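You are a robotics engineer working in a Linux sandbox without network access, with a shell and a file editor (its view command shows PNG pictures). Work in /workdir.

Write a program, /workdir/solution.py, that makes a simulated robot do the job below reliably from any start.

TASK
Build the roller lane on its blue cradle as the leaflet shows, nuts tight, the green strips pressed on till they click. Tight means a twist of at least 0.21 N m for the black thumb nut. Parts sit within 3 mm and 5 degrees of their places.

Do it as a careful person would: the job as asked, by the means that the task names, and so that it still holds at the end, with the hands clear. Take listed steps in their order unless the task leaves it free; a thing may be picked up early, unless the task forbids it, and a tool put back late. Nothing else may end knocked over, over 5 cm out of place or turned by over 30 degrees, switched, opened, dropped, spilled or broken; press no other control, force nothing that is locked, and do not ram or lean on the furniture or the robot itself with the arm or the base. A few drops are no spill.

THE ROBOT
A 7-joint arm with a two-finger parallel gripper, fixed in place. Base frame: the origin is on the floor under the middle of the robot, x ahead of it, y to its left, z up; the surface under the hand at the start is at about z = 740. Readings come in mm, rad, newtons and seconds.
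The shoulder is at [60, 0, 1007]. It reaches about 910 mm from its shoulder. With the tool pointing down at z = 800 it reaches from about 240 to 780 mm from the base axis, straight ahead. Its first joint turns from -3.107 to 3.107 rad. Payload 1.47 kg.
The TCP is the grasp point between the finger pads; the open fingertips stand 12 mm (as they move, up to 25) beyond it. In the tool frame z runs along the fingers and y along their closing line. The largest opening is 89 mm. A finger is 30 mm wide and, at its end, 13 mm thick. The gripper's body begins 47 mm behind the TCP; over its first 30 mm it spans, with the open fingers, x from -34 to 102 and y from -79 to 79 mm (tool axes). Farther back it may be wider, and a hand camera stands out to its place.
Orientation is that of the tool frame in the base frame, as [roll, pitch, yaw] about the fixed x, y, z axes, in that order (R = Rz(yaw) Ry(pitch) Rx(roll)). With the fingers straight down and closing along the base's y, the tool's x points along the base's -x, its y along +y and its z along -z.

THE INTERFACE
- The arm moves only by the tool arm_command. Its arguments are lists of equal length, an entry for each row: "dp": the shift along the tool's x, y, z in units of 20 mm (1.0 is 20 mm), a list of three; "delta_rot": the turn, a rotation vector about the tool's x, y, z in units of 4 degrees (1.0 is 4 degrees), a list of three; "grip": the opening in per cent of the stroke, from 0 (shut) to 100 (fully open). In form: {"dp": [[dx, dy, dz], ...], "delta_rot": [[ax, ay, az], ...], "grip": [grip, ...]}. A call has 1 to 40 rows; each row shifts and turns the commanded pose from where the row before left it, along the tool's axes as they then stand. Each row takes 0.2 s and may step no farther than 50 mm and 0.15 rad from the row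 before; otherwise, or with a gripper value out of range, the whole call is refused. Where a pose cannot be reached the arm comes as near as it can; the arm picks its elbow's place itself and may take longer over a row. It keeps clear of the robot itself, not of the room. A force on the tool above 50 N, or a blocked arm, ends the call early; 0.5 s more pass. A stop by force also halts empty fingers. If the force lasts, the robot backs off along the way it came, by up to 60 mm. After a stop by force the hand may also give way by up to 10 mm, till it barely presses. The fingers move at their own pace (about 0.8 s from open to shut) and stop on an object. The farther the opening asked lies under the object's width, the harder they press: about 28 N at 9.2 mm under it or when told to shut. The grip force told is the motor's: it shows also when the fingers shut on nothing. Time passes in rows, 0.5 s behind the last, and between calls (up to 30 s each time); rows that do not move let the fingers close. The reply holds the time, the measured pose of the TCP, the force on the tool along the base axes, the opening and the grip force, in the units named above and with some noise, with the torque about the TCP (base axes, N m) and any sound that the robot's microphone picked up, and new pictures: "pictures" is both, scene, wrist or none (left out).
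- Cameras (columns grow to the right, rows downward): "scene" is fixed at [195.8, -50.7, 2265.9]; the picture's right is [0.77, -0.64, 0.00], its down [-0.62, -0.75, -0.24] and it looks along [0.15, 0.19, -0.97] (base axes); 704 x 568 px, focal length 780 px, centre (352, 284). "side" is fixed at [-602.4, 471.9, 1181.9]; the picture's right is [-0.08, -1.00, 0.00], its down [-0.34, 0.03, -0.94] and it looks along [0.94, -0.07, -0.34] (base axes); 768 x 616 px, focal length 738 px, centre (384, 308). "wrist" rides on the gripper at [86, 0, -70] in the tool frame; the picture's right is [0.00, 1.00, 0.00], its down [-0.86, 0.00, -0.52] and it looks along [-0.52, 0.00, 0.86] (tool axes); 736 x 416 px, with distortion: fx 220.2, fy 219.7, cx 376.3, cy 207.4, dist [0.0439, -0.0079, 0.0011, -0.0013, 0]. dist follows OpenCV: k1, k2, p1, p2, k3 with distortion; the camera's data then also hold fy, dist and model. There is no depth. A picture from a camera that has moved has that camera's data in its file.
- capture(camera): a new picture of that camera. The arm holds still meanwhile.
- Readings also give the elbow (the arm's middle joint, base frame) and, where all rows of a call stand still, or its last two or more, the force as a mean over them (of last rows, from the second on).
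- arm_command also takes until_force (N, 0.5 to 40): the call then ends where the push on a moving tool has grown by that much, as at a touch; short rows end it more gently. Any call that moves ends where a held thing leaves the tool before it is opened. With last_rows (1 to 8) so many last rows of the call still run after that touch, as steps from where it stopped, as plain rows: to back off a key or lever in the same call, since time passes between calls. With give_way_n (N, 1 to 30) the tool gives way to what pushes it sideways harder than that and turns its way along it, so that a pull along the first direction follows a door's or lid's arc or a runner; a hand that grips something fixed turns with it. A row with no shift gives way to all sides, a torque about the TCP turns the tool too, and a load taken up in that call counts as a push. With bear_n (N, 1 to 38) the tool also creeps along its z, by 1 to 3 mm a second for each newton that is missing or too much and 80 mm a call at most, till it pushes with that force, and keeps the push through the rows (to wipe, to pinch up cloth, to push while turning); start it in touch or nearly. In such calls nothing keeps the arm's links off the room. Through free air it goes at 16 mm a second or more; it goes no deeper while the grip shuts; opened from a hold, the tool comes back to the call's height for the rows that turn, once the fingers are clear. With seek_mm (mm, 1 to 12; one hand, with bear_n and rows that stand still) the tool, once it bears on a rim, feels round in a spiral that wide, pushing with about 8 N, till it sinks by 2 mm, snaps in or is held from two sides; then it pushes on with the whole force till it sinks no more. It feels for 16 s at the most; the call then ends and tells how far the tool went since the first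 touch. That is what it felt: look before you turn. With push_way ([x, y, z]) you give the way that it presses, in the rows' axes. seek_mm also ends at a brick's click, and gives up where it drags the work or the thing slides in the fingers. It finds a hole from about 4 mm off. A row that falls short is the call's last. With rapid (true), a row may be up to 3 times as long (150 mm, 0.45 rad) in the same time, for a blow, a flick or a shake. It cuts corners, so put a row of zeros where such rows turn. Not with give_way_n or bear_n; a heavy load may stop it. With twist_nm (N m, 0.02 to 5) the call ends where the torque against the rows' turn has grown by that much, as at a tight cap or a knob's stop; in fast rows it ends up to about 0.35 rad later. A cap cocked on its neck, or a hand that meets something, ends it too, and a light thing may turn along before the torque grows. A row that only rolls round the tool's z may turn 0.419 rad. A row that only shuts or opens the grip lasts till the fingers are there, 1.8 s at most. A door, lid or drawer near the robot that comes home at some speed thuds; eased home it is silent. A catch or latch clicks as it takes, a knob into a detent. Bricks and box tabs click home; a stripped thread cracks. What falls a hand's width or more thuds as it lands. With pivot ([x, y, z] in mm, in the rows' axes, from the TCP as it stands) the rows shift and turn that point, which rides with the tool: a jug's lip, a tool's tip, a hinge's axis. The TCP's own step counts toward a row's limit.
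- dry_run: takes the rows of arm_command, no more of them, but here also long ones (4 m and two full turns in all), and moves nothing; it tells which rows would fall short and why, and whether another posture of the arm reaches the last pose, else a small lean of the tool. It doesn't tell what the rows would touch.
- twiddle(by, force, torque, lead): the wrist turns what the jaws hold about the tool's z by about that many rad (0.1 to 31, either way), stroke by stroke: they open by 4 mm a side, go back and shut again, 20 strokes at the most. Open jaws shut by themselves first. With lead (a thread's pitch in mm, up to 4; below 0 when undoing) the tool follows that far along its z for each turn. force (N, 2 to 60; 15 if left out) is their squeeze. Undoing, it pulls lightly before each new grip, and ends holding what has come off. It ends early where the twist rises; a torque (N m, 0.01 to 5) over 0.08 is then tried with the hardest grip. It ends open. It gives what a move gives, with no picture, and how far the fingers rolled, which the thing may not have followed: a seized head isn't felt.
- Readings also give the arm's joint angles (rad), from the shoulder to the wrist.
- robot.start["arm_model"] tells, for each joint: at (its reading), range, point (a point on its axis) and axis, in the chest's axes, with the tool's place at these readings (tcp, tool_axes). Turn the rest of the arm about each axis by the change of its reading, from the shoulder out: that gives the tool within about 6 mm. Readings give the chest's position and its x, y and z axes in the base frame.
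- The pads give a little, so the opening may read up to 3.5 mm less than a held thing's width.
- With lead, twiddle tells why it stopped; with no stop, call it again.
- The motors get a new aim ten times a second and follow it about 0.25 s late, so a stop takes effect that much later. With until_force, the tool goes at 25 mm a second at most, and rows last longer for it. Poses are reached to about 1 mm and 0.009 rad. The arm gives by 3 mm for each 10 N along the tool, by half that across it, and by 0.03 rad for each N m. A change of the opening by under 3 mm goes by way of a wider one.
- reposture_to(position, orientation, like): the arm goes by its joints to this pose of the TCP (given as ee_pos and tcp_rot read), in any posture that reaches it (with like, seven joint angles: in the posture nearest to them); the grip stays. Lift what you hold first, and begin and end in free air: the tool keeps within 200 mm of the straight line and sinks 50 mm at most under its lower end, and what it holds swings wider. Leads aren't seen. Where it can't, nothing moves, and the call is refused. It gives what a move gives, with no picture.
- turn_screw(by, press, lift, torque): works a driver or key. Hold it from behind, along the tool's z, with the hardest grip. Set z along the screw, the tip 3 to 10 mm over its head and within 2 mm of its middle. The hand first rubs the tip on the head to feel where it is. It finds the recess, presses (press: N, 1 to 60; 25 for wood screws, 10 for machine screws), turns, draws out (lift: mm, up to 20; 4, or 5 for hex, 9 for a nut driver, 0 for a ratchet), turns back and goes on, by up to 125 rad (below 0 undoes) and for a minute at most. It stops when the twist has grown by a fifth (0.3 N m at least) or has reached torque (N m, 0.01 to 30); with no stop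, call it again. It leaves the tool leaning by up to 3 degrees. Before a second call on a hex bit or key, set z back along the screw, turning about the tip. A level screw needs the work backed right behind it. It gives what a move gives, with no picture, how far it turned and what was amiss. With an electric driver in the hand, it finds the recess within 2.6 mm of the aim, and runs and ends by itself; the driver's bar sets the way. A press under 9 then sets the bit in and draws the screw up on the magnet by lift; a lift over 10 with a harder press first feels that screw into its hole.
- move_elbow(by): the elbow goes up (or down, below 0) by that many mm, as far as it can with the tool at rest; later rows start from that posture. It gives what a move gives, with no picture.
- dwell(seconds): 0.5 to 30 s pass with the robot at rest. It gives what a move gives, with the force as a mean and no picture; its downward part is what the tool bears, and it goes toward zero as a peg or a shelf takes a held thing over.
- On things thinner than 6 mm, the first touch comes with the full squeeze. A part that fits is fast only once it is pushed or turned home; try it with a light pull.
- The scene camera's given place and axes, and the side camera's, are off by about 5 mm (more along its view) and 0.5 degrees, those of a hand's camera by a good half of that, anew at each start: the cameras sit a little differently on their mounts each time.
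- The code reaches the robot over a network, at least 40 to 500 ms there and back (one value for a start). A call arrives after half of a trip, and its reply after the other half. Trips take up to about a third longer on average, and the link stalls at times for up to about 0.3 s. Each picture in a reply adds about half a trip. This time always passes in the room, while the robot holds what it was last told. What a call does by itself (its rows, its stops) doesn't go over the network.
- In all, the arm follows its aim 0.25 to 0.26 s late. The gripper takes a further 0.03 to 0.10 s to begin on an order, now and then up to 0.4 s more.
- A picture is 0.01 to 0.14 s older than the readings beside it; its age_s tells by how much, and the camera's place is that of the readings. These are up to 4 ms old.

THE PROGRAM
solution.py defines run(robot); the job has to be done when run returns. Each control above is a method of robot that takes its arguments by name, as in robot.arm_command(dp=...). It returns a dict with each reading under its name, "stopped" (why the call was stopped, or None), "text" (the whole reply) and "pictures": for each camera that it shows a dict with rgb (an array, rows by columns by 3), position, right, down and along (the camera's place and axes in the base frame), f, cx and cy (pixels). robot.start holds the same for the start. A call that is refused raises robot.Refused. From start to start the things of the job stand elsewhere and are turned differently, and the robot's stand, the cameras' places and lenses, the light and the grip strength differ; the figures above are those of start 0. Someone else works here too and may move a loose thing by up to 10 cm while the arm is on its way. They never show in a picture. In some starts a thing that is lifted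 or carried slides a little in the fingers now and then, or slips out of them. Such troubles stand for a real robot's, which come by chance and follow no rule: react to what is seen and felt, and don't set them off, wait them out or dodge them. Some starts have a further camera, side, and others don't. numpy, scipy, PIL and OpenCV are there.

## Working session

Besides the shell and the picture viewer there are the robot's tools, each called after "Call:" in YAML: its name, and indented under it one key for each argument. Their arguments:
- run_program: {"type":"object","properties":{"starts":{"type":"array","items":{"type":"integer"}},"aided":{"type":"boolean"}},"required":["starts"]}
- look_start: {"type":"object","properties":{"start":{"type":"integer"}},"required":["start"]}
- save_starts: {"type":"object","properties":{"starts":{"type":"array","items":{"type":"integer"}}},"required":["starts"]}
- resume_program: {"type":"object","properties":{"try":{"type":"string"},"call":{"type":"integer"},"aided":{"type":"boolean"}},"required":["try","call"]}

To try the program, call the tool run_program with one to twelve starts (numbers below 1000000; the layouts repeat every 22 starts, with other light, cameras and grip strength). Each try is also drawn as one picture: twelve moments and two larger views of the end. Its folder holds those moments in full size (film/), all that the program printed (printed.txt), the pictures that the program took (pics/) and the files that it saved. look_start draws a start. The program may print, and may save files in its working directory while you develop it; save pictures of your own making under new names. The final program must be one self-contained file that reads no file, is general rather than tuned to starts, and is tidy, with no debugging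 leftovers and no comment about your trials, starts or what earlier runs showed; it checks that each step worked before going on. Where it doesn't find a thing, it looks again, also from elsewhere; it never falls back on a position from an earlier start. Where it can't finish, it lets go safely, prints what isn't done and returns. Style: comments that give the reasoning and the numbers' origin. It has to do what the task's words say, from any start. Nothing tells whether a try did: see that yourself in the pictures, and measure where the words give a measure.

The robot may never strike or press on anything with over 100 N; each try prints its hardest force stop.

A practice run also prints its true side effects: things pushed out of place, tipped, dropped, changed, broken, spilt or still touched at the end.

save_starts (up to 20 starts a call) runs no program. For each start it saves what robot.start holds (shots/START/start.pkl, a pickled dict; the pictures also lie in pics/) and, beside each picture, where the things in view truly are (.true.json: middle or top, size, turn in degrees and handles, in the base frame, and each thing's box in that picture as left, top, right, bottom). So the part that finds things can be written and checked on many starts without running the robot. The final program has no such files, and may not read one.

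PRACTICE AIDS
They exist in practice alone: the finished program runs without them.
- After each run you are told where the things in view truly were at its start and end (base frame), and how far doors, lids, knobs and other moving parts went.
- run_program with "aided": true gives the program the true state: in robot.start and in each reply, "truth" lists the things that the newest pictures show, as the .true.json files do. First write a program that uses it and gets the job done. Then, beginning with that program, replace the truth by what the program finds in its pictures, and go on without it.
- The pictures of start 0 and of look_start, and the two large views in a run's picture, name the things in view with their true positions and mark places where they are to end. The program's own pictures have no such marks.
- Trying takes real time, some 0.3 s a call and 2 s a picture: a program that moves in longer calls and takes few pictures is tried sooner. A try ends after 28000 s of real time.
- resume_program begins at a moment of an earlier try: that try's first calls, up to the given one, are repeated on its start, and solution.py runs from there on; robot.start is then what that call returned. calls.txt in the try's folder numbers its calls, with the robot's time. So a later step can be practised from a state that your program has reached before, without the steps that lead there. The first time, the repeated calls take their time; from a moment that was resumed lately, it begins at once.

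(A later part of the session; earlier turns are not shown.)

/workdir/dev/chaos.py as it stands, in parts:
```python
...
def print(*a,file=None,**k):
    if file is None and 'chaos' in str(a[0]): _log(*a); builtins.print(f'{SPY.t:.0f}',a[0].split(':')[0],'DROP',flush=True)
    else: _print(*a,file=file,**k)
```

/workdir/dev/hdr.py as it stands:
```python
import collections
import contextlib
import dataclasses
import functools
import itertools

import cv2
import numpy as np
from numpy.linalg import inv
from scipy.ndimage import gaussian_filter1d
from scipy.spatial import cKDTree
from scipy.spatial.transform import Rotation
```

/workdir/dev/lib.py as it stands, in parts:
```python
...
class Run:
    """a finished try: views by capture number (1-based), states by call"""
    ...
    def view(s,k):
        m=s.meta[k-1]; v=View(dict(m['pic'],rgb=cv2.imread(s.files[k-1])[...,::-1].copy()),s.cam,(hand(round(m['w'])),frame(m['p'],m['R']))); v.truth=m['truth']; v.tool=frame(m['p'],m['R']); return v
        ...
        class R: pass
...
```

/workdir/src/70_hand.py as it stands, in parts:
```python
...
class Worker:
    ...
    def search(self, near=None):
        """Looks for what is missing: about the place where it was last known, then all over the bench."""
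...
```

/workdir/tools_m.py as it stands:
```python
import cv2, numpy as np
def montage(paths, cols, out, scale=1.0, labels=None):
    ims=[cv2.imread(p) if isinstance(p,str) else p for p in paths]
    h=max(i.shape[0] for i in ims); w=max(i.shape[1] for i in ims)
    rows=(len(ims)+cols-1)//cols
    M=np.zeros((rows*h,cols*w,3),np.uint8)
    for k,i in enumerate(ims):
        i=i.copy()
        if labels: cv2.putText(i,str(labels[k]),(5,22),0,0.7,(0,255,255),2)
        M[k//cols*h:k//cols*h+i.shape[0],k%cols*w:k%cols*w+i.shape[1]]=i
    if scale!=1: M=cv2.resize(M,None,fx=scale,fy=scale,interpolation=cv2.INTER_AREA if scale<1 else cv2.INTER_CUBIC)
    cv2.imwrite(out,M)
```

Call:
run_program:
  starts: [230,231,232,233,234,235,236,237]
  aided: true

```text
start 230: the program ran to its end; ended at 2231 s after 1314 calls; force stops 0; side effects: none; picture: runs/026_start230/film.png
truly, at the start (base frame, mm): blue lane cradle middle [340.0, 43.0, 757.0], turned -90.0 degrees; slotted rail middle [494.0, 89.0, 757.0], turned -91.0 degrees; slotted rail middle [569.0, 80.0, 757.0], turned -90.0 degrees; white roller middle [333.0, 352.0, 762.0], turned 0.0 degrees; white roller middle [457.0, 405.0, 760.0], turned -100.0 degrees; white roller middle [477.0, 306.0, 762.0], turned 0.0 degrees; white roller middle [241.0, 287.0, 751.0], turned -76.0 degrees; red brake roller middle [333.0, 398.0, 762.0], turned 0.0 degrees; white roller middle [324.0, 537.0, 751.0], turned 146.0 degrees; white roller middle [467.0, 542.0, 751.0], turned 123.0 degrees; red brake roller middle [396.0, 243.0, 751.0], turned -158.0 degrees; yellow end stop middle [521.0, -144.0, 782.0], turned -114.0 degrees; green guide strip middle [409.0, -452.0, 751.0], turned -15.0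 degrees; green guide strip middle [574.0, -265.0, 751.0], turned -178.0 degrees; black thumb nut middle [252.0, -233.0, 762.0], turned 162.0 degrees; black thumb nut middle [367.0, -331.0, 762.0], turned 39.0 degrees
truly, at the end (base frame, mm): blue lane cradle middle [340.0, 41.0, 757.0], turned -90.0 degrees; slotted rail middle [410.0, 78.0, 773.0], turned -90.0 degrees; slotted rail middle [268.0, 79.0, 773.0], turned 91.0 degrees; white roller middle [338.0, 218.0, 777.0], turned 0.0 degrees; white roller middle [341.0, -21.0, 777.0], turned 180.0 degrees; white roller middle [338.0, 178.0, 777.0], turned 0.0 degrees; white roller middle [339.0, 139.0, 777.0], turned 180.0 degrees; red brake roller middle [340.0, 58.0, 777.0], turned 0.0 degrees; white roller middle [339.0, 19.0, 777.0], turned 0.0 degrees; white roller middle [339.0, 98.0, 777.0], turned 0.0 degrees; red brake roller middle [341.0, -61.0, 777.0], turned 180.0 degrees; yellow end stop middle [340.0, -100.0, 781.0], turned -90.0 degrees; green guide strip middle [290.0, 79.0, 795.0], turned 91.0 degrees; green guide strip middle [389.0, 78.0, 795.0], turned -90.0 degrees; black thumb nut middle [261.0, -22.0, 781.0], turned -151.0 degrees; black thumb nut middle [418.0, 179.0, 781.0], turned 80.0 degrees
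120 Part 1 (rail): a move ended early (stopped in row 13: the held thing left the tool; the commanded po
325 Part 2 (rail): a move ended early (stopped in row 1: the held thing left the tool; the commanded pos
1236 Part 9 (white roller): the white roller does not go into its seat.
1299 Part 9 (white roller): the white roller was not under the hand.
1399 Part 10 (white roller) DROP
1731 Part 13 (white roller) DROP
1799 Part 13 (white roller): the white roller was not under the hand.
2132 Part 17 (end stop) DROP
2231 The lane is built.

start 231: the program ran to its end; ended at 1491 s after 918 calls; force stops 0; side effects: none; picture: runs/026_start231/film.png
truly, at the start (base frame, mm): blue lane cradle middle [387.0, 235.0, 757.0], turned -45.0 degrees; slotted rail middle [474.0, 373.0, 757.0], turned -44.0 degrees; slotted rail middle [536.0, 409.0, 757.0], turned -44.0 degrees; white roller middle [163.0, 449.0, 762.0], turned 45.0 degrees; white roller middle [98.0, 514.0, 762.0], turned 45.0 degrees; white roller middle [255.0, 564.0, 760.0], turned -33.0 degrees; white roller middle [151.0, 575.0, 760.0], turned 135.0 degrees; red brake roller middle [373.0, 622.0, 751.0], turned -46.0 degrees; white roller middle [252.0, 355.0, 751.0], turned 68.0 degrees; white roller middle [197.0, 683.0, 751.0], turned 38.0 degrees; red brake roller middle [27.0, 535.0, 751.0], turned 32.0 degrees; yellow end stop middle [696.0, 216.0, 782.0], turned -49.0 degrees; green guide strip middle [776.0, 138.0, 751.0], turned 48.0 degrees; green guide strip middle [719.0, -47.0, 751.0], turned -116.0 degrees; black thumb nut middle [526.0, 84.0, 762.0], turned -155.0 degrees; black thumb nut middle [637.0, 139.0, 762.0], turned 135.0 degrees
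truly, at the end (base frame, mm): blue lane cradle middle [385.0, 232.0, 757.0], turned -45.0 degrees; slotted rail middle [409.0, 308.0, 773.0], turned -45.0 degrees; slotted rail middle [309.0, 208.0, 773.0], turned 135.0 degrees; white roller middle [163.0, 449.0, 762.0], turned 45.0 degrees; white roller middle [98.0, 514.0, 762.0], turned 45.0 degrees; white roller middle [255.0, 564.0, 760.0], turned -33.0 degrees; white roller middle [151.0, 575.0, 760.0], turned 135.0 degrees; red brake roller middle [373.0, 622.0, 751.0], turned -46.0 degrees; white roller middle [574.0, 5.0, 751.0], turned 45.0 degrees; white roller middle [197.0, 683.0, 751.0], turned 38.0 degrees; red brake roller middle [27.0, 535.0, 751.0], turned 32.0 degrees; yellow end stop middle [696.0, 216.0, 782.0], turned -49.0 degrees; green guide strip middle [776.0, 138.0, 751.0], turned 48.0 degrees; green guide strip middle [719.0, -47.0, 751.0], turned -116.0 degrees; black thumb nut middle [232.0, 273.0, 781.0], turned -172.0 degrees; black thumb nut middle [373.0, 132.0, 781.0], turned 89.0 degrees
212 Part 2 (rail) DROP
636 Part 5 (thumb nut) DROP
861 Part 6 (thumb nut): the thumb nut had to be laid down and taken anew.
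906 Part 6 (thumb nut) DROP
974 Part 6 (thumb nut): the thumb nut had to be drawn into the open.
1064 Part 6 (thumb nut): the thumb nut had to be drawn into the open.
1101 Part 6 (thumb nut): the thumb nut was not where it had been.
1171 Part 6 (thumb nut): the thumb nut had to be drawn into the open.
1207 Part 6 (thumb nut): the thumb nut was not where it had been.
1252 Part 6 (thumb nut): the thumb nut had to be drawn into the open.
1288 Part 6 (thumb nut): the thumb nut was not where it had been.
1337 Part 6 (thumb nut): the thumb nut had to be drawn into the open.
1424 Part 6 (thumb nut): the thumb nut was not where it had been.
1487 Part 6 (thumb nut): the thumb nut was not under the hand.
1491 Not done: parts 6 (thumb nut), 7 (white roller), 8 (white roller), 9 (white roller), 10 (white rolle

start 232: the program ran to its end; ended at 2318 s after 1258 calls; force stops 0; side effects: lane roller on the floor; picture: runs/026_start232/film.png
truly, at the start (base frame, mm): blue lane cradle middle [422.0, 271.0, 757.0], turned -45.0 degrees; slotted rail middle [489.0, 399.0, 757.0], turned -44.0 degrees; slotted rail middle [564.0, 467.0, 757.0], turned 140.0 degrees; white roller middle [199.0, 484.0, 762.0], turned 45.0 degrees; white roller middle [47.0, 531.0, 751.0], turned -142.0 degrees; white roller middle [217.0, 694.0, 751.0], turned -145.0 degrees; white roller middle [300.0, 583.0, 760.0], turned -46.0 degrees; red brake roller middle [166.0, 517.0, 762.0], turned 45.0 degrees; white roller middle [258.0, 426.0, 758.0], turned -60.0 degrees; white roller middle [360.0, 698.0, 751.0], turned -18.0 degrees; red brake roller middle [112.0, 610.0, 756.0], turned -38.0 degrees; yellow end stop middle [733.0, 241.0, 782.0], turned -25.0 degrees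; green guide strip middle [776.0, -32.0, 751.0], turned -129.0 degrees; green guide strip middle [695.0, 38.0, 751.0], turned 46.0 degrees; black thumb nut middle [638.0, 246.0, 762.0], turned 51.0 degrees; black thumb nut middle [567.0, 61.0, 762.0], turned 81.0 degrees
truly, at the end (base frame, mm): blue lane cradle middle [421.0, 270.0, 757.0], turned -45.0 degrees; slotted rail middle [444.0, 347.0, 773.0], turned -44.0 degrees; slotted rail middle [345.0, 245.0, 773.0], turned 136.0 degrees; white roller middle [295.0, 394.0, 777.0], turned 46.0 degrees; white roller middle [351.0, 338.0, 777.0], turned -134.0 degrees; white roller middle [217.0, 694.0, 751.0], turned -145.0 degrees; white roller middle [323.0, 366.0, 777.0], turned -134.0 degrees; red brake roller middle [409.0, 282.0, 777.0], turned 46.0 degrees; white roller middle [416.0, -169.0, 11.0], turned -144.0 degrees; white roller middle [380.0, 310.0, 777.0], turned 46.0 degrees; red brake roller middle [112.0, 610.0, 756.0], turned -38.0 degrees; yellow end stop middle [733.0, 241.0, 782.0], turned -25.0 degrees; green guide strip middle [776.0, -32.0, 751.0], turned -129.0 degrees; green guide strip middle [695.0, 38.0, 751.0], turned 46.0 degrees; black thumb nut middle [379.0, 422.0, 781.0], turned -81.0 degrees; black thumb nut middle [410.0, 169.0, 781.0], turned 118.0 degrees
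501 Part 4 (thumb nut) DROP
563 Part 4 (thumb nut): a move ended early (stopped in row 8: the held thing left the tool; the commande
696 Part 4 (thumb nut): the thumb nut was not under the hand.
828 Part 4 (thumb nut): the thumb nut is not in the fingers.
1156 Part 5 (thumb nut): the thumb nut was not under the hand.
1218 Part 5 (thumb nut): the hand met something on its way down.
1518 Part 6 (thumb nut) DROP
1612 Part 6 (thumb nut): the thumb nut had to be laid down and taken anew.
2066 Part 12 (white roller): the camera does not get there.
2083 Part 12 (white roller): the camera does not get there.
2098 Part 12 (white roller): the camera does not get there.
2137 Part 12 (white roller): the camera does not get there.
2162 Part 12 (white roller): the camera does not get there.
2212 Part 12 (white roller): the camera does not get there.
2228 Part 12 (white roller): the camera does not get there.
2246 Part 12 (white roller): the camera does not get there.
2264 Part 12 (white roller): the camera does not get there.
2280 Part 12 (white roller): the camera does not get there.
2296 Part 12 (white roller): the camera does not get there.
2317 Part 12 (white roller): the camera does not get there.
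2318 Not done: parts 12 (white roller), 13 (white roller), 14 (red roller), 15 (guide strip), 16 (guide s

start 233: the program ran to its end; ended at 1450 s after 843 calls; force stops 0; side effects: none; picture: runs/026_start233/film.png
truly, at the start (base frame, mm): blue lane cradle middle [390.0, -57.0, 757.0], turned -90.0 degrees; slotted rail middle [555.0, -74.0, 757.0], turned -89.0 degrees; slotted rail middle [628.0, -51.0, 757.0], turned 88.0 degrees; white roller middle [385.0, 355.0, 760.0], turned 55.0 degrees; white roller middle [284.0, 269.0, 751.0], turned -71.0 degrees; white roller middle [527.0, 206.0, 762.0], turned 0.0 degrees; white roller middle [527.0, 298.0, 762.0], turned 0.0 degrees; red brake roller middle [521.0, 420.0, 751.0], turned -23.0 degrees; white roller middle [333.0, 135.0, 751.0], turned 10.0 degrees; white roller middle [527.0, 344.0, 762.0], turned 0.0 degrees; red brake roller middle [527.0, 252.0, 762.0], turned 0.0 degrees; yellow end stop middle [522.0, -293.0, 782.0], turned -87.0 degrees; green guide strip middle [534.0, -348.0, 751.0], turned 0.0 degrees; green guide strip middle [429.0, -415.0, 751.0], turned 2.0 degrees; black thumb nut middle [366.0, -267.0, 762.0], turned -2.0 degrees; black thumb nut middle [433.0, -252.0, 762.0], turned 168.0 degrees
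truly, at the end (base frame, mm): blue lane cradle middle [390.0, -56.0, 757.0], turned -90.0 degrees; slotted rail middle [461.0, -20.0, 773.0], turned -90.0 degrees; slotted rail middle [319.0, -18.0, 773.0], turned 90.0 degrees; white roller middle [385.0, 355.0, 760.0], turned 55.0 degrees; white roller middle [284.0, 269.0, 751.0], turned -71.0 degrees; white roller middle [527.0, 206.0, 762.0], turned 0.0 degrees; white roller middle [527.0, 298.0, 762.0], turned 0.0 degrees; red brake roller middle [521.0, 420.0, 751.0], turned -23.0 degrees; white roller middle [353.0, 439.0, 751.0], turned 30.0 degrees; white roller middle [527.0, 344.0, 762.0], turned 0.0 degrees; red brake roller middle [527.0, 252.0, 762.0], turned 0.0 degrees; yellow end stop middle [522.0, -293.0, 782.0], turned -87.0 degrees; green guide strip middle [534.0, -348.0, 751.0], turned 0.0 degrees; green guide strip middle [429.0, -415.0, 751.0], turned 2.0 degrees; black thumb nut middle [311.0, 81.0, 781.0], turned 10.0 degrees; black thumb nut middle [468.0, -120.0, 781.0], turned 118.0 degrees
174 Part 1 (rail): the rail was not under the hand.
608 Part 5 (thumb nut): the thumb nut is not in the fingers.
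678 Part 5 (thumb nut) DROP
942 Part 6 (thumb nut): the thumb nut had to be laid down and taken anew.
986 Part 6 (thumb nut) DROP
1054 Part 6 (thumb nut): there is no way to get at the thumb nut.
1118 Part 6 (thumb nut): there is no way to get at the thumb nut.
1156 Part 6 (thumb nut): there is no way to get at the thumb nut.
1220 Part 6 (thumb nut): there is no way to get at the thumb nut.
1259 Part 6 (thumb nut): there is no way to get at the thumb nut.
1298 Part 6 (thumb nut): there is no way to get at the thumb nut.
1335 Part 6 (thumb nut): there is no way to get at the thumb nut.
1372 Part 6 (thumb nut): there is no way to get at the thumb nut.
1409 Part 6 (thumb nut): there is no way to get at the thumb nut.
1448 Part 6 (thumb nut): there is no way to get at the thumb nut.
1450 Not done: parts 6 (thumb nut), 7 (white roller), 8 (white roller), 9 (white roller), 10 (white rolle

start 234: the program ran to its end; ended at 1436 s after 854 calls; force stops 0; side effects: none; picture: runs/026_start234/film.png
truly, at the start (base frame, mm): blue lane cradle middle [440.0, 43.0, 757.0], turned -90.0 degrees; slotted rail middle [586.0, 53.0, 757.0], turned -86.0 degrees; slotted rail middle [676.0, 84.0, 757.0], turned -89.0 degrees; white roller middle [421.0, 298.0, 760.0], turned -101.0 degrees; white roller middle [550.0, 537.0, 751.0], turned -45.0 degrees; white roller middle [565.0, 296.0, 762.0], turned 4.0 degrees; white roller middle [558.0, 388.0, 762.0], turned 4.0 degrees; red brake roller middle [415.0, 378.0, 762.0], turned 4.0 degrees; white roller middle [430.0, 536.0, 751.0], turned -93.0 degrees; white roller middle [555.0, 434.0, 762.0], turned 4.0 degrees; red brake roller middle [673.0, 395.0, 751.0], turned -74.0 degrees; yellow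 end stop middle [570.0, -208.0, 782.0], turned -123.0 degrees; green guide strip middle [499.0, -291.0, 751.0], turned 0.0 degrees; green guide strip middle [500.0, -323.0, 751.0], turned 0.0 degrees; black thumb nut middle [409.0, -236.0, 762.0], turned 2.0 degrees; black thumb nut middle [536.0, -362.0, 762.0], turned 141.0 degrees
truly, at the end (base frame, mm): blue lane cradle middle [439.0, 43.0, 757.0], turned -90.0 degrees; slotted rail middle [510.0, 81.0, 773.0], turned -90.0 degrees; slotted rail middle [368.0, 81.0, 773.0], turned 90.0 degrees; white roller middle [439.0, 221.0, 777.0], turned -180.0 degrees; white roller middle [440.0, -19.0, 777.0], turned -180.0 degrees; white roller middle [439.0, 181.0, 777.0], turned 0.0 degrees; white roller middle [439.0, 141.0, 777.0], turned 0.0 degrees; red brake roller middle [439.0, 61.0, 777.0], turned 0.0 degrees; white roller middle [439.0, 21.0, 777.0], turned -180.0 degrees; white roller middle [440.0, 101.0, 777.0], turned 0.0 degrees; red brake roller middle [439.0, -59.0, 777.0], turned -180.0 degrees; yellow end stop middle [440.0, -98.0, 781.0], turned -90.0 degrees; green guide strip middle [489.0, 81.0, 795.0], turned 90.0 degrees; green guide strip middle [390.0, 81.0, 795.0], turned 90.0 degrees; black thumb nut middle [518.0, -20.0, 781.0], turned -14.0 degrees; black thumb nut middle [518.0, 180.0, 781.0], turned 154.0 degrees
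807 Part 7 (white roller): the white roller was not under the hand.
952 Part 9 (white roller): the hand met something on its way down.
1397 Part 17 (end stop): the hand met something on its way down.
1436 The lane is built.

start 235: the program ran to its end; ended at 2123 s after 1308 calls; force stops 0; side effects: none; picture: runs/026_start235/film.png
truly, at the start (base frame, mm): blue lane cradle middle [401.0, 63.0, 757.0], turned -92.0 degrees; slotted rail middle [607.0, 74.0, 757.0], turned -90.0 degrees; slotted rail middle [696.0, 21.0, 757.0], turned -85.0 degrees; white roller middle [321.0, 313.0, 751.0], turned -58.0 degrees; white roller middle [423.0, 537.0, 751.0], turned 56.0 degrees; white roller middle [555.0, 328.0, 762.0], turned 1.0 degrees; white roller middle [703.0, 371.0, 751.0], turned 1.0 degrees; red brake roller middle [318.0, 481.0, 751.0], turned -67.0 degrees; white roller middle [528.0, 549.0, 751.0], turned -105.0 degrees; white roller middle [670.0, 457.0, 751.0], turned -99.0 degrees; red brake roller middle [554.0, 374.0, 762.0], turned 1.0 degrees; yellow end stop middle [589.0, -160.0, 782.0], turned -77.0 degrees; green guide strip middle [615.0, -267.0, 751.0], turned -11.0 degrees; green guide strip middle [530.0, -347.0, 751.0], turned -4.0 degrees; black thumb nut middle [358.0, -129.0, 762.0], turned -17.0 degrees; black thumb nut middle [440.0, -170.0, 762.0], turned -86.0 degrees
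truly, at the end (base frame, mm): blue lane cradle middle [397.0, 67.0, 757.0], turned -95.0 degrees; slotted rail middle [470.0, 98.0, 773.0], turned -95.0 degrees; slotted rail middle [329.0, 109.0, 773.0], turned 85.0 degrees; white roller middle [401.0, 124.0, 777.0], turned 175.0 degrees; white roller middle [408.0, 203.0, 777.0], turned -4.0 degrees; white roller middle [411.0, 243.0, 777.0], turned -5.0 degrees; white roller middle [405.0, 163.0, 777.0], turned -4.0 degrees; red brake roller middle [388.0, -36.0, 777.0], turned 176.0 degrees; white roller middle [395.0, 44.0, 777.0], turned 175.0 degrees; white roller middle [391.0, 4.0, 777.0], turned 175.0 degrees; red brake roller middle [398.0, 84.0, 777.0], turned -5.0 degrees; yellow end stop middle [385.0, -74.0, 781.0], turned -95.0 degrees; green guide strip middle [448.0, 100.0, 795.0], turned 85.0 degrees; green guide strip middle [351.0, 108.0, 795.0], turned 85.0 degrees; black thumb nut middle [487.0, 197.0, 781.0], turned -100.0 degrees; black thumb nut middle [470.0, -2.0, 781.0], turned -106.0 degrees
259 Part 3 (thumb nut): the hand met something on its way down.
446 Part 3 (thumb nut): the hand met something on its way down.
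729 Part 3 (thumb nut): the thumb nut was not under the hand.
1078 Part 5 (thumb nut): the thumb nut had to be laid down and taken anew.
1529 Part 10 (white roller) DROP
1867 Part 15 (guide strip) DROP
2123 The lane is built.

start 236: the program ran to its end; ended at 760 s after 458 calls; force stops 0; side effects: none; picture: runs/026_start236/film.png
truly, at the start (base frame, mm): blue lane cradle middle [422.0, 200.0, 757.0], turned -45.0 degrees; slotted rail middle [518.0, 319.0, 757.0], turned -46.0 degrees; slotted rail middle [558.0, 388.0, 757.0], turned -45.0 degrees; white roller middle [203.0, 437.0, 762.0], turned 45.0 degrees; white roller middle [76.0, 531.0, 755.0], turned -21.0 degrees; white roller middle [386.0, 626.0, 751.0], turned -115.0 degrees; white roller middle [407.0, 517.0, 751.0], turned 41.0 degrees; red brake roller middle [254.0, 371.0, 758.0], turned 145.0 degrees; white roller middle [139.0, 610.0, 751.0], turned 65.0 degrees; white roller middle [299.0, 555.0, 760.0], turned 136.0 degrees; red brake roller middle [147.0, 313.0, 751.0], turned 156.0 degrees; yellow end stop middle [730.0, 162.0, 782.0], turned -28.0 degrees; green guide strip middle [697.0, 14.0, 751.0], turned 45.0 degrees; green guide strip middle [722.0, -12.0, 751.0], turned 45.0 degrees; black thumb nut middle [727.0, -82.0, 762.0], turned -145.0 degrees; black thumb nut middle [694.0, 242.0, 762.0], turned -59.0 degrees
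truly, at the end (base frame, mm): blue lane cradle middle [422.0, 200.0, 757.0], turned -45.0 degrees; slotted rail middle [447.0, 276.0, 773.0], turned -45.0 degrees; slotted rail middle [436.0, 291.0, 801.0], turned 64.0 degrees; white roller middle [203.0, 437.0, 762.0], turned 45.0 degrees; white roller middle [76.0, 531.0, 755.0], turned -21.0 degrees; white roller middle [386.0, 626.0, 751.0], turned -115.0 degrees; white roller middle [407.0, 517.0, 751.0], turned 41.0 degrees; red brake roller middle [254.0, 371.0, 758.0], turned 145.0 degrees; white roller middle [139.0, 610.0, 751.0], turned 65.0 degrees; white roller middle [299.0, 555.0, 760.0], turned 136.0 degrees; red brake roller middle [147.0, 313.0, 751.0], turned 156.0 degrees; yellow end stop middle [730.0, 162.0, 782.0], turned -28.0 degrees; green guide strip middle [697.0, 14.0, 751.0], turned 45.0 degrees; green guide strip middle [722.0, -12.0, 751.0], turned 45.0 degrees; black thumb nut middle [727.0, -82.0, 762.0], turned -145.0 degrees; black thumb nut middle [694.0, 242.0, 762.0], turned -59.0 degrees
124 Part 1 (rail): the rail is not in the fingers.
193 Part 2 (rail) DROP
289 Part 2 (rail): no rail was found.
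332 Part 2 (rail): no rail was found.
402 Part 2 (rail): no rail was found.
441 Part 2 (rail): no rail was found.
515 Part 2 (rail): no rail was found.
556 Part 2 (rail): no rail was found.
591 Part 2 (rail): no rail was found.
633 Part 2 (rail): no rail was found.
672 Part 2 (rail): no rail was found.
710 Part 2 (rail): no rail was found.
755 Part 2 (rail): no rail was found.
760 Not done: parts 2 (rail), 3 (thumb nut), 4 (thumb nut), 5 (thumb nut), 6 (thumb nut), 7 (white rolle

start 237: the program ran to its end; ended at 2146 s after 1265 calls; force stops 0; side effects: none; picture: runs/026_start237/film.png
truly, at the start (base frame, mm): blue lane cradle middle [351.0, 271.0, 757.0], turned -45.0 degrees; slotted rail middle [432.0, 404.0, 757.0], turned -45.0 degrees; slotted rail middle [525.0, 410.0, 757.0], turned 138.0 degrees; white roller middle [45.0, 645.0, 751.0], turned -66.0 degrees; white roller middle [63.0, 549.0, 762.0], turned 45.0 degrees; white roller middle [89.0, 380.0, 751.0], turned 156.0 degrees; white roller middle [197.0, 619.0, 762.0], turned 45.0 degrees; red brake roller middle [96.0, 517.0, 762.0], turned 45.0 degrees; white roller middle [145.0, 433.0, 760.0], turned 144.0 degrees; white roller middle [290.0, 658.0, 751.0], turned -37.0 degrees; red brake roller middle [230.0, 586.0, 762.0], turned 45.0 degrees; yellow end stop middle [586.0, 214.0, 782.0], turned -46.0 degrees; green guide strip middle [623.0, 77.0, 751.0], turned 38.0 degrees; green guide strip middle [747.0, 44.0, 751.0], turned -138.0 degrees; black thumb nut middle [505.0, 97.0, 762.0], turned 34.0 degrees; black thumb nut middle [735.0, 319.0, 762.0], turned -125.0 degrees
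truly, at the end (base frame, mm): blue lane cradle middle [349.0, 269.0, 757.0], turned -45.0 degrees; slotted rail middle [373.0, 346.0, 773.0], turned -45.0 degrees; slotted rail middle [273.0, 244.0, 773.0], turned 135.0 degrees; white roller middle [309.0, 310.0, 777.0], turned -135.0 degrees; white roller middle [224.0, 394.0, 777.0], turned 45.0 degrees; white roller middle [280.0, 337.0, 777.0], turned 45.0 degrees; white roller middle [253.0, 366.0, 777.0], turned 45.0 degrees; red brake roller middle [422.0, 196.0, 777.0], turned 45.0 degrees; white roller middle [394.0, 224.0, 777.0], turned 45.0 degrees; white roller middle [365.0, 253.0, 777.0], turned -135.0 degrees; red brake roller middle [338.0, 282.0, 777.0], turned 45.0 degrees; yellow end stop middle [449.0, 169.0, 781.0], turned -45.0 degrees; green guide strip middle [358.0, 330.0, 795.0], turned 135.0 degrees; green guide strip middle [288.0, 260.0, 795.0], turned -45.0 degrees; black thumb nut middle [450.0, 280.0, 781.0], turned 15.0 degrees; black thumb nut middle [309.0, 422.0, 781.0], turned -114.0 degrees
791 Part 7 (white roller): the white roller is not in the fingers.
1123 Part 12 (white roller): the white roller is not in the fingers.
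1267 Part 13 (white roller): the white roller had to be laid down and taken anew.
1363 Part 14 (red roller) DROP
1500 Part 15 (guide strip) DROP
1634 Part 16 (guide strip) DROP
1809 Part 16 (guide strip): the guide strip does not sit right.
1872 Part 16 (guide strip): the guide strip does not sit right.
2027 Part 16 (guide strip): the guide strip does not sit right.
2146 The lane is built.
```

```bash
cd /workdir; awk '/STEP 3 /{f=1} f' runs/026_start235/log.txt | grep -v "follow . tray\|discover" | cut -c1-170 | head -64
```

```text
232 #125 p33 ==== STEP 3 thumb nut
232 #125 p33 PICK thumb nut [ 84.2 141.2   0. ] y-0.0 p0.0 r-0.0
240 #133 p36   measure 3 thumb nut [ 84.4 140.8   0.3] y0.0 p0.0 r0.0 m0.86 moved 0.5  no truth
243 #136 p37   follow 1 thumb nut [ 84.  140.2   0.2] y0.0 p0.0 r0.0 m0.79 moved 0.7  no truth
243 #136 p37   measure 4 thumb nut [ 84.3 140.7   0.3] y0.0 p0.0 r-0.0 m0.82 moved 0.2  no truth
250 #141 p37   feel False [ 85.6 143.1  21.5] y-90.1 p-0.2 r-0.0 F [-0.3, 0.6, -1.5] M [0.02, -0.01, 0.01]
258 #145 p37 ######## CHAOS thumb nut [-107.6  -76.2   53.3] y-90.1 p0.1 r0.5
258 #145 p37   feel True [-107.6  -76.2   53.3] y-90.1 p0.1 r0.5 F [0.2, 1.2, 0.6] M [-0.01, -0.02, -0.01]
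Part 3 (thumb nut): the hand met something on its way down.
262 #148 p37 SEARCH [326.7 203.  854.4]
270 #155 p40   guesses thumb nut [(np.float64(0.07), '[-12.3 -35.9   9.1] y0.0 p1.1 r-3.7'), (np.float64(0.07), '[-304.7  -41.1   25.4] y-157.4 p-79.6 r-0.0'), (np.float6
279 #161 p43   guesses thumb nut [(np.float64(0.05), '[-45.8 -40.7  -9.6] y0.0 p-0.5 r1.6'), (np.float64(0.04), '[  9.4 -40.8  -8.8] y0.0 p-0.7 r0.9'), (np.float64(0.03),
288 #167 p46   guesses thumb nut [(np.float64(0.01), '[-272.3 -124.9    5. ] y0.0 p0.0 r-1.1'), (np.float64(0.01), '[-311.8 -130.6    0. ] y0.2 p0.0 r-0.0'), (np.float64(
303 #179 p52   guesses thumb nut [(np.float64(0.35), '[-112.7  -78.8    7.2] y-0.0 p1.9 r0.0'), (np.float64(0.02), '[203.  -33.   41.8] y179.8 p0.2 r3.7'), (np.float64(0.
321 #185 p55   guesses thumb nut [(np.float64(0.28), '[-107.7  -74.7   27. ] y0.0 p-0.6 r0.2'), (np.float64(0.03), '[-134.5  -64.3   -8.6] y-0.0 p0.3 r-1.5'), (np.float64
329 #191 p58   guesses thumb nut [(np.float64(0.04), '[138.  -40.2  -6.7] y0.1 p-3.6 r-1.6'), (np.float64(0.03), '[157.2 -95.2  -3.3] y-0.0 p1.8 r-0.0'), (np.float64(0.03
340 #197 p61   guesses thumb nut [(np.float64(0.09), '[-84.7 390.7  -9.7] y0.2 p1.7 r-4.3'), (np.float64(0.07), '[-113.   402.3   -0. ] y0.0 p-0.0 r-0.0'), (np.float64(0.
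348 #203 p64   follow 3 cradle [-7.4  4.1  0. ] y0.1 p0.2 r-0.2 m0.68 moved 0.4  err[ 0.6 -0.   0.6] yaw -0.4 tilt 0 
348 #203 p64 ==== STEP 3 thumb nut
348 #203 p64 SEARCH None
366 #216 p70   guesses thumb nut [(np.float64(0.17), '[-113.   -79.5    8.9] y-0.0 p0.6 r-3.0'), (np.float64(0.07), '[634.9 297.8   0. ] y0.0 p-0.0 r-0.0'), (np.float64(0
386 #222 p73   guesses thumb nut [(np.float64(0.27), '[-107.4  -74.4   26.8] y0.0 p-0.5 r0.8'), (np.float64(0.03), '[-135.6  -33.5    0. ] y-0.0 p0.0 r-0.0'), (np.float64
396 #228 p76   guesses thumb nut []
405 #234 p79   guesses thumb nut [(np.float64(0.02), '[156.7 -94.7   0.2] y-0.0 p0.0 r-0.0'), (np.float64(0.02), '[271.6 -97.   -2.8] y0.1 p-1.5 r-1.0'), (np.float64(0.01
416 #240 p82   guesses thumb nut [(np.float64(0.05), '[-72. 398.  -0.] y0.1 p0.0 r-0.0'), (np.float64(0.04), '[-109.1  396.6   -3.5] y-0.7 p3.8 r-3.1'), (np.float64(0.0),
416 #240 p82 PICK thumb nut [224.  -30.3   0.2] y0.0 p-0.0 r0.0
429 #248 p85   measure 3 thumb nut [223.8 -30.7   0.1] y0.0 p0.0 r0.0 m0.90 moved 0.5  err[ 1.2 -0.4 -0. ] yaw -75.5 tilt 0 
432 #251 p86   follow 1 thumb nut [223.6 -30.5   0.1] y-0.0 p0.0 r0.0 m1.00 moved 0.3  err[ 1.  -0.1 -0.1] yaw -75.5 tilt 0 
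432 #251 p86   measure 4 thumb nut [223.7 -30.6   0.1] y0.0 p0.0 r0.0 m0.94 moved 0.1  err[ 1.  -0.3 -0. ] yaw -75.5 tilt 0 
440 #258 p86   feel False [223.1 -30.1  20.5] y-120.0 p-0.1 r-0.2 F [-0.5, 0.2, -0.1] M [0.01, 0.0, 0.03]
445 #261 p86   feel True [-109.2  -74.4   69.8] y-89.8 p0.0 r0.6 F [0.5, 0.9, 1.9] M [-0.02, -0.02, 0.0]
      445.9 #262 arm_ n=5  p=[328.0, 203.1, 872.0] F=[0.7, -0.1, 0.3] M=[0.01, 0.0, 0.01] w=0.0 q3=0.63 q7=0.46 ['stopped in row 3: the held thing left the tool; the comm
Part 3 (thumb nut): the hand met something on its way down.
448 #264 p86 SEARCH [327.  203.1 837.1]
456 #271 p89   guesses thumb nut [(np.float64(0.31), '[-65.  -70.7  30.4] y-17.9 p-81.5 r-2.8'), (np.float64(0.17), '[-53.8 -75.5  25.5] y95.2 p-79.6 r-0.0'), (np.float64
466 #277 p92   guesses thumb nut [(np.float64(0.33), '[-64.3 -71.5  30.2] y-1.0 p-81.5 r-0.5'), (np.float64(0.16), '[-53.6 -74.8  31.7] y98.5 p-83.4 r0.9'), (np.float64(0
       thumb nut [-64.3 -71.5  30.2] y-1.0 p-81.5 r-0.5
474 #283 p95   guesses thumb nut [(np.float64(0.05), '[-51.5 -42.9 -10.4] y0.0 p-0.6 r2.0'), (np.float64(0.05), '[-107.3  -79.5   -3.7] y-0.0 p0.4 r-0.4'), (np.float64(0.
494 #295 p101   guesses thumb nut [(np.float64(0.14), '[-126.   -72.5    3.7] y0.1 p-1.7 r6.6'), (np.float64(0.07), '[635.2 291.1   0. ] y-0.0 p0.0 r0.0'), (np.float64(0.
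515 #301 p104   guesses thumb nut [(np.float64(0.26), '[-115.8  -73.1   27.2] y0.0 p-0.9 r0.4'), (np.float64(0.03), '[-146.   -57.6   -3.8] y-0.1 p2.4 r5.0'), (np.float64
526 #307 p107   guesses thumb nut []
535 #313 p110   guesses thumb nut [(np.float64(0.06), '[-46.8 -48.8 -10.2] y-0.1 p2.3 r-0.0'), (np.float64(0.06), '[ 11.6 -49.3 -10.6] y-0.1 p-0.6 r2.1'), (np.float64(0.0
546 #319 p113   guesses thumb nut [(np.float64(0.09), '[-76.3 399.5  -0.1] y-0.0 p0.0 r-0.0'), (np.float64(0.05), '[-118.8  400.     0. ] y0.0 p-0.0 r-0.0'), (np.float64(
553 #325 p116   follow 3 cradle [-12.9   1.9   0. ] y-2.1 p0.2 r-0.2 m0.64 moved 5.9  err[ 1.  -0.4  0.6] yaw 0.4 tilt 0 
553 #325 p116 ==== STEP 3 thumb nut
553 #325 p116 SEARCH None
572 #338 p122   guesses thumb nut [(np.float64(0.17), '[-123.5  -78.1    4.8] y-0.0 p0.7 r0.6'), (np.float64(0.07), '[635.4 296.1  -0. ] y0.0 p0.0 r-0.0'), (np.float64(0.
592 #344 p125   guesses thumb nut [(np.float64(0.28), '[-115.8  -73.3   27.1] y0.0 p-0.6 r0.4'), (np.float64(0.06), '[-56.4 -44.7  -7.3] y0.1 p-3.1 r0.1'), (np.float64(0.
604 #350 p128   guesses thumb nut []
615 #356 p131   guesses thumb nut [(np.float64(0.06), '[ 20.3 -38.2   2.8] y0.1 p2.6 r-1.5'), (np.float64(0.04), '[-116.   -78.7    3.7] y0.2 p-4.2 r2.9'), (np.float64(0.
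625 #362 p134   guesses thumb nut [(np.float64(0.08), '[-77.7 395.7   4.9] y-0.1 p-0.8 r-3.6'), (np.float64(0.03), '[-101.   401.8   -0.1] y0.0 p0.0 r-0.0'), (np.float64(
625 #362 p134 PICK thumb nut [-64.3 -71.5  30.2] y-1.0 p-81.5 r-0.5
637 #370 p137   measure 3 thumb nut [-64.1 -71.6  29.9] y-1.1 p-81.3 r-0.6 m0.67 moved 0.4  err[-1.  -0.5  0.7] yaw 84.5 tilt 80 
637 #370 p137   plan thumb nut None 0.1s
637 #370 p137 PICK thumb nut [-64.1 -71.6  29.9] y-1.1 p-81.3 r-0.6
644 #378 p140   measure 3 thumb nut [-64.  -71.9  28.9] y-1.3 p-81.2 r-0.7 m0.70 moved 1.0  err[-0.  -0.8  0.6] yaw 84.2 tilt 80 
644 #378 p140   plan thumb nut None 0.3s
644 #378 p140 PICK thumb nut [-64.  -71.9  28.9] y-1.3 p-81.2 r-0.7
651 #386 p143   measure 3 thumb nut [-64.1 -71.6  29.9] y-1.6 p-81.4 r-0.7 m0.66 moved 1.1  err[-1.  -0.5  0.7] yaw 84.0 tilt 80 
651 #386 p143   plan thumb nut [-20.8   0.   22. ] dir [1.0, -0.0, -0.0] 60 cost 6.3 roll 27 0.1s
655 #389 p144   follow 1 thumb nut [-64.6 -70.7  29.9] y-2.2 p-81.4 r-0.7 m0.37 moved 1.0  err[-1.1  0.1  0.2] yaw 83.4 tilt 80 
655 #389 p144 SEARCH [329.5 137.5 773.1]
662 #396 p147   guesses thumb nut [(np.float64(0.14), '[-46.4 -75.9  29.4] y126.0 p-79.8 r0.0'), (np.float64(0.05), '[ 17.  -33.1   8.2] y0.1 p0.4 r2.0'), (np.float64(0.0
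671 #402 p150   guesses thumb nut [(np.float64(0.26), '[-64.4 -71.   29.8] y-0.9 p-82.3 r-0.3'), (np.float64(0.04), '[-115.2  -76.6   10.9] y0.0 p0.6 r-0.3'), (np.float64
```

```bash
cd /workdir; for f in runs/026_start23*/log.txt runs/023*/log.txt; do python3 - $f <<'EOF'
import sys,re
L=open(sys.argv[1]).read().split('\n')
for i,l in enumerate(L):
    if 'follow 1' in l and 'SEARCH' in L[i+1]:
        m=[x for x in L[:i] if 'measure' in x][-1]
        print(sys.argv[1][14:17],re.search(r'm\d\.\d+',m).group(),l[l.index('follow')+9:][:110])
EOF
done; echo; awk '/STEP 6 /{f=1} f' runs/026_start231/log.txt | grep -v "follow . tray\|discover\|slide\|feel False\|cradle" | sed 's/np.float64//g' | cut -c1-150 | head -70
```

```text
230 m0.81 white roller [295.9 149.2  10.4] y-87.7 p0.1 r-0.1 m0.08 moved 11.1  no truth
230 m0.75 white roller [-276.7  133.7   20.8] y163.9 p0.1 r-0.0 m0.83 moved 6.5  err[-7.2 -1.1  1. ] yaw 0.1 tilt 96 
231 m0.54 thumb nut [62.4 -4.3 28.6] y-6.9 p-75.1 r0.8 m0.24 moved 10.5  no truth
232 m0.49 thumb nut [258.6 -27.8  -0.3] y-0.1 p-0.0 r0.0 m0.43 moved 6.3  err[ 2.6 -2.1 -2. ] yaw 31.9 tilt 35 
232 m0.89 thumb nut [218.2 -11.9   9.2] y-113.3 p-79.7 r-0.0 m0.28 moved 9.7  err[1.  6.1 8. ] yaw -88.0 tilt 80 
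233 m0.98 rail [ 57.2 169.3  -0.1] y-4.0 p-0.1 r0.1 m0.02 moved 6.7  no truth
234 m0.63 white roller [-206.5  -21.3   20.3] y169.1 p-0.4 r-0.0 m0.83 moved 7.6  err[-6.6 -0.3  0.3] yaw -0.1 tilt 0 
235 m0.66 thumb nut [-64.6 -70.7  29.9] y-2.2 p-81.4 r-0.7 m0.37 moved 1.0  err[-1.1  0.1  0.2] yaw 83.4 tilt 80 
221 m0.71 white roller [-299.   167.5   22.2] y159.2 p-0.5 r-0.0 m0.68 moved 9.7 
223 m0.95 rail [ 25.6 129.2   0.4] y-178.9 p0.0 r0.1 m0.74 moved 5.0 
224 m0.92 thumb nut [358.2 -27.9   0.7] y0.0 p0.1 r0.0 m0.00 moved 0.9 
226 m0.69 white roller [-211.    86.8   22. ] y87.9 p-0.8 r-0.1 m0.53 moved 7.1 
227 m0.88 rail [  5.8 156.    0.4] y1.8 p0.1 r0.4 m0.81 moved 7.3 
229 m0.90 white roller [261.4  -5.6  11. ] y-86.2 p0.0 r-0.0 m0.07 moved 8.6 

802 #439 p83 ==== STEP 6 thumb nut
802 #439 p83 PICK thumb nut [218.5 -72.    9.1] y97.1 p-79.6 r0.1
812 #447 p86   measure 3 thumb nut [217.8 -72.1   9. ] y96.7 p-79.6 r0.1 m0.91 moved 0.7  no truth
812 #447 p86   plan thumb nut None 0.5s
812 #447 p86 PICK thumb nut [217.8 -72.1   9. ] y96.7 p-79.6 r0.1
821 #455 p89   measure 3 thumb nut [217.9 -72.2   9. ] y96.1 p-79.6 r0.1 m0.87 moved 0.1  no truth
821 #455 p89   plan thumb nut None 4.7s
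821 #455 p89 PICK thumb nut [217.9 -72.2   9. ] y96.1 p-79.6 r0.1
834 #463 p92   measure 3 thumb nut [217.6 -72.3   9. ] y96.3 p-79.6 r0.1 m0.90 moved 0.3  no truth
834 #463 p92   plan thumb nut [-19.5   0.    9.1] dir [0.98, -0.0, -0.18] 35 cost 4.4 roll -43 0.0s
839 #467 p93   follow 1 thumb nut [218.5 -73.2   9. ] y97.5 p-79.6 r0.1 m0.95 moved 1.3  no truth
839 #467 p93   measure 4 thumb nut [217.5 -72.3   9. ] y96.2 p-79.6 r0.1 m0.91 moved 0.1  no truth
849 #474 p93 PUT DOWN [268.2 -51.5   9.4] y120.0 p-79.6 r0.0
859 #480 p94   feel True [268.1 -51.1  10.4] y120.0 p-79.7 r-0.0 F [-0.2, 1.0, -0.3] M [-0.01, 0.02, 0.0]
Part 6 (thumb nut): the thumb nut had to be laid down and taken anew.
869 #489 p97 ==== STEP 6 thumb nut
869 #489 p97 PICK thumb nut [268.1 -51.1  10.4] y120.0 p-79.7 r-0.0
879 #497 p100   measure 3 thumb nut [268.4 -50.6   8.9] y119.6 p-79.6 r0.1 m0.93 moved 1.7  no truth
879 #497 p100   plan thumb nut [-16.    0.   51.6] dir [0.64, -0.0, -0.77] 46 cost 5.2 roll 115 0.9s
888 #501 p101   follow 1 thumb nut [268.2 -50.3   8.9] y120.1 p-79.6 r0.1 m0.96 moved 0.4  no truth
888 #501 p101   measure 4 thumb nut [268.3 -50.6   8.9] y119.4 p-79.6 r0.1 m0.95 moved 0.1  no truth
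904 #509 p101 ######## CHAOS thumb nut [31.8 57.4 87.9] y-161.5 p-27.3 r0.3
Part 6 (thumb nut): a move ended early (chaos thumb nut).
908 #512 p101 SEARCH [417.  280.6 887.7]
917 #519 p104   guesses thumb nut [((0.42), '[63.5 -1.6 12.3] y-180.0 p-77.5 r-0.4'), ((0.09), '[-218.6  -44.9   21.6] y170.9 p-79.2 r0.4'), ((0.07), 
927 #525 p107   guesses thumb nut [((0.54), '[63.6 -1.6 12.1] y-172.0 p-77.5 r1.1'), ((0.11), '[ 54.  -11.    9.3] y102.8 p-79.6 r0.1'), ((0.1), '[64.
       thumb nut [63.6 -1.6 12.1] y-172.0 p-77.5 r1.1
937 #531 p110 ==== STEP 6 thumb nut
937 #531 p110 PICK thumb nut [63.6 -1.6 12.1] y-172.0 p-77.5 r1.1
945 #539 p113   measure 3 thumb nut [63.5 -1.5 12.3] y-172.0 p-77.1 r1.1 m0.76 moved 0.3  no truth
945 #539 p113   plan thumb nut None 0.0s
945 #539 p113 PICK thumb nut [63.5 -1.5 12.3] y-172.0 p-77.1 r1.1
953 #547 p116   measure 3 thumb nut [63.5 -1.7 12.4] y-172.0 p-77.1 r1.1 m0.74 moved 0.2  no truth
953 #547 p116   plan thumb nut None 0.6s
953 #547 p116 PICK thumb nut [63.5 -1.7 12.4] y-172.0 p-77.1 r1.1
961 #555 p119   measure 3 thumb nut [63.6 -1.7 12.3] y-171.8 p-77.2 r1.2 m0.75 moved 0.2  no truth
961 #555 p119   plan thumb nut None 0.2s
961 #555 p119 DRAG thumb nut [63.6 -1.7 12.3] y-171.8 p-77.2 r1.2
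970 #559 p119   feel empty stopped [28.3 -3.1 60.2] y2.9 p0.0 r0.0
972 #560 p119   wipe [-30.   -1.4   0. ] [-3.5 -3.6 57.3] y3.1 p0.1 r-0.1 [-0.7, 1.2, 5.2] None
Part 6 (thumb nut): the thumb nut had to be drawn into the open.
983 #567 p122 SEARCH None
1003 #580 p128   measure 6 thumb nut [28.8 -2.3  9.3] y-180.0 p-79.5 r0.0 m0.21 moved 5.7  no truth
1003 #580 p128 GONE [('thumb nut', '[28.8 -2.3  9.3] y-180.0 p-79.5 r0.0')]
1003 #580 p128   guesses thumb nut [((0.3), '[76.6 -2.2  9.1] y-179.0 p-79.5 r0.0'), ((0.08), '[632.3 252.7  -0. ] y-0.0 p-0.0 r-0.0'), ((0.05), '[-59
1023 #586 p131   guesses thumb nut [((0.52), '[69.2 -3.2 15.2] y-168.3 p-82.8 r1.4'), ((0.13), '[ 60.6 -10.   12.8] y100.2 p-82.4 r0.7'), ((0.07), '[ 
       thumb nut [69.2 -3.2 15.2] y-168.3 p-82.8 r1.4
1023 #586 p131 ==== STEP 6 thumb nut
1023 #586 p131 PICK thumb nut [69.2 -3.2 15.2] y-168.3 p-82.8 r1.4
1036 #594 p134   measure 3 thumb nut [69.3 -3.4 15.1] y-168.7 p-82.7 r1.4 m0.72 moved 0.3  no truth
1036 #594 p134   plan thumb nut None 0.0s
1036 #594 p134 PICK thumb nut [69.3 -3.4 15.1] y-168.7 p-82.7 r1.4
1044 #602 p137   measure 3 thumb nut [69.5 -3.2 15.1] y-168.1 p-83.1 r1.4 m0.76 moved 0.3  no truth
1044 #602 p137   plan thumb nut None 0.1s
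1044 #602 p137 PICK thumb nut [69.5 -3.2 15.1] y-168.1 p-83.1 r1.4
1051 #610 p140   measure 3 thumb nut [69.3 -3.5 15. ] y-169.6 p-82.3 r1.4 m0.73 moved 0.4  no truth
1051 #610 p140   plan thumb nut None 0.1s
1051 #610 p140 DRAG thumb nut [69.3 -3.5 15. ] y-169.6 p-82.3 r1.4
1061 #614 p140   feel empty stopped [32.5 -2.9 58.8] y-0.4 p-0.1 r-0.1
1063 #615 p140   wipe [-30.    0.2   0. ] [ 1.6 -3.  56.6] y-0.2 p0.0 r-0.2 [-0.3, 1.9, 4.0] None
Part 6 (thumb nut): the thumb nut had to be drawn into the open.
1072 #622 p143 ==== STEP 6 thumb nut
1072 #622 p143 PICK thumb nut [39.3 -3.3 15. ] y-169.6 p-82.3 r1.4
1082 #630 p146   measure 3 thumb nut [42.2  0.   6. ] y-170.2 p-82.1 r1.6 m0.00 moved 10.1  no truth
1082 #630 p146 SEARCH [371.7 243.7 758.1]
1090 #637 p149   guesses thumb nut [((0.52), '[75.9 -2.2 15.5] y179.9 p-82.3 r-0.1'), ((0.17), '[67.6  3.5 20.9] y-88.7 p-88.3 r0.1'), ((0.07), '[-215
1101 #643 p152   guesses thumb nut [((0.56), '[76.2 -2.5 15.2] y-180.0 p-82.5 r-0.2'), ((0.1), '[ 66.7 -10.4   9.2] y83.5 p-79.6 r0.1'), ((0.05), '[  
       thumb nut [76.2 -2.5 15.2] y-180.0 p-82.5 r-0.2
Part 6 (thumb nut): the thumb nut was not where it had been.
1113 #649 p155 SEARCH None
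```

```bash
cd /workdir; export OMP_NUM_THREADS=1 OPENBLAS_NUM_THREADS=1; for s in 233 236; do echo == $s; awk '/CHAOS/{n++} n>='$( [ $s = 233 ] && echo 2 || echo 1 ) runs/026_start$s/log.txt | grep "CHAOS\|guesses\|measure" | sed 's/np.float64//g' | cut -c1-190 | head -5; done; cat > tmp/v.py <<'EOF'
exec(open('dev/lib.py').read())
def g(v): return (255*(v.rgb[...,::-1]/255)**0.75).astype(np.uint8)
a=Run('026_start231').view(111); R=Run('026_start233'); b=R.view(len(R.meta)-2); R=Run('026_start236'); 
import re
c=R.view(len(R.meta)-6)
cv2.imwrite('tmp/a.png',np.vstack([np.hstack([g(a)[:330,130:630],g(b)[:330,130:630],g(c)[:330,130:630]])]))
EOF
python3 tmp/v.py
```

```text
== 233
985 #500 p107 ######## CHAOS thumb nut [60.  16.9 64.1] y49.1 p-0.2 r-0.2
998 #510 p110   guesses thumb nut [((0.21), '[141.8 -25.8  13.2] y36.4 p-76.2 r0.0'), ((0.08), '[-124.4  -55.2   -3.8] y0.1 p0.3 r-3.1'), ((0.08), '[-188.1  -44.3   25.2] y-33.9 p-79.7 r-0.1
1011 #516 p113   guesses thumb nut [((0.38), '[147.   -3.2  11.2] y-97.5 p-69.7 r-0.7'), ((0.1), '[152.7  -6.6  28.5] y98.9 p-78.0 r0.2'), ((0.06), '[157.   -8.2  24.7] y177.0 p-79.5 r0.0')]
1034 #530 p119   measure 3 thumb nut [147.2  -3.2  11.1] y-97.5 p-69.3 r-0.9 m0.71 moved 0.2  no truth
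1044 #538 p122   measure 3 thumb nut [147.4  -3.3  11.4] y-97.5 p-69.1 r-1.0 m0.69 moved 0.3  no truth
== 236
124 #50 p16 ######## CHAOS rail [ 0.4 80.1 50.3] y-0.1 p0.0 r0.1
136 #59 p19   guesses rail [((0.52), '[ 0.7 80.8 16.8] y0.2 p-0.2 r0.6')]
145 #65 p22   guesses rail [((0.54), '[ 0.8 80.7 16.9] y0.2 p-0.1 r0.6')]
162 #77 p28   measure 3 rail [ 0.9 80.7 17.2] y0.1 p-0.1 r0.4 m0.96 moved 0.9  err[-0.2 -1.1  1.2] yaw 0.2 tilt 0 
171 #85 p31   measure 3 rail [  0.3 238.6   1.4] y-0.1 p-0.1 r0.3 m0.98 moved 0.9  err[-0.3 -0.9  1.3] yaw -0.0 tilt 0 
```

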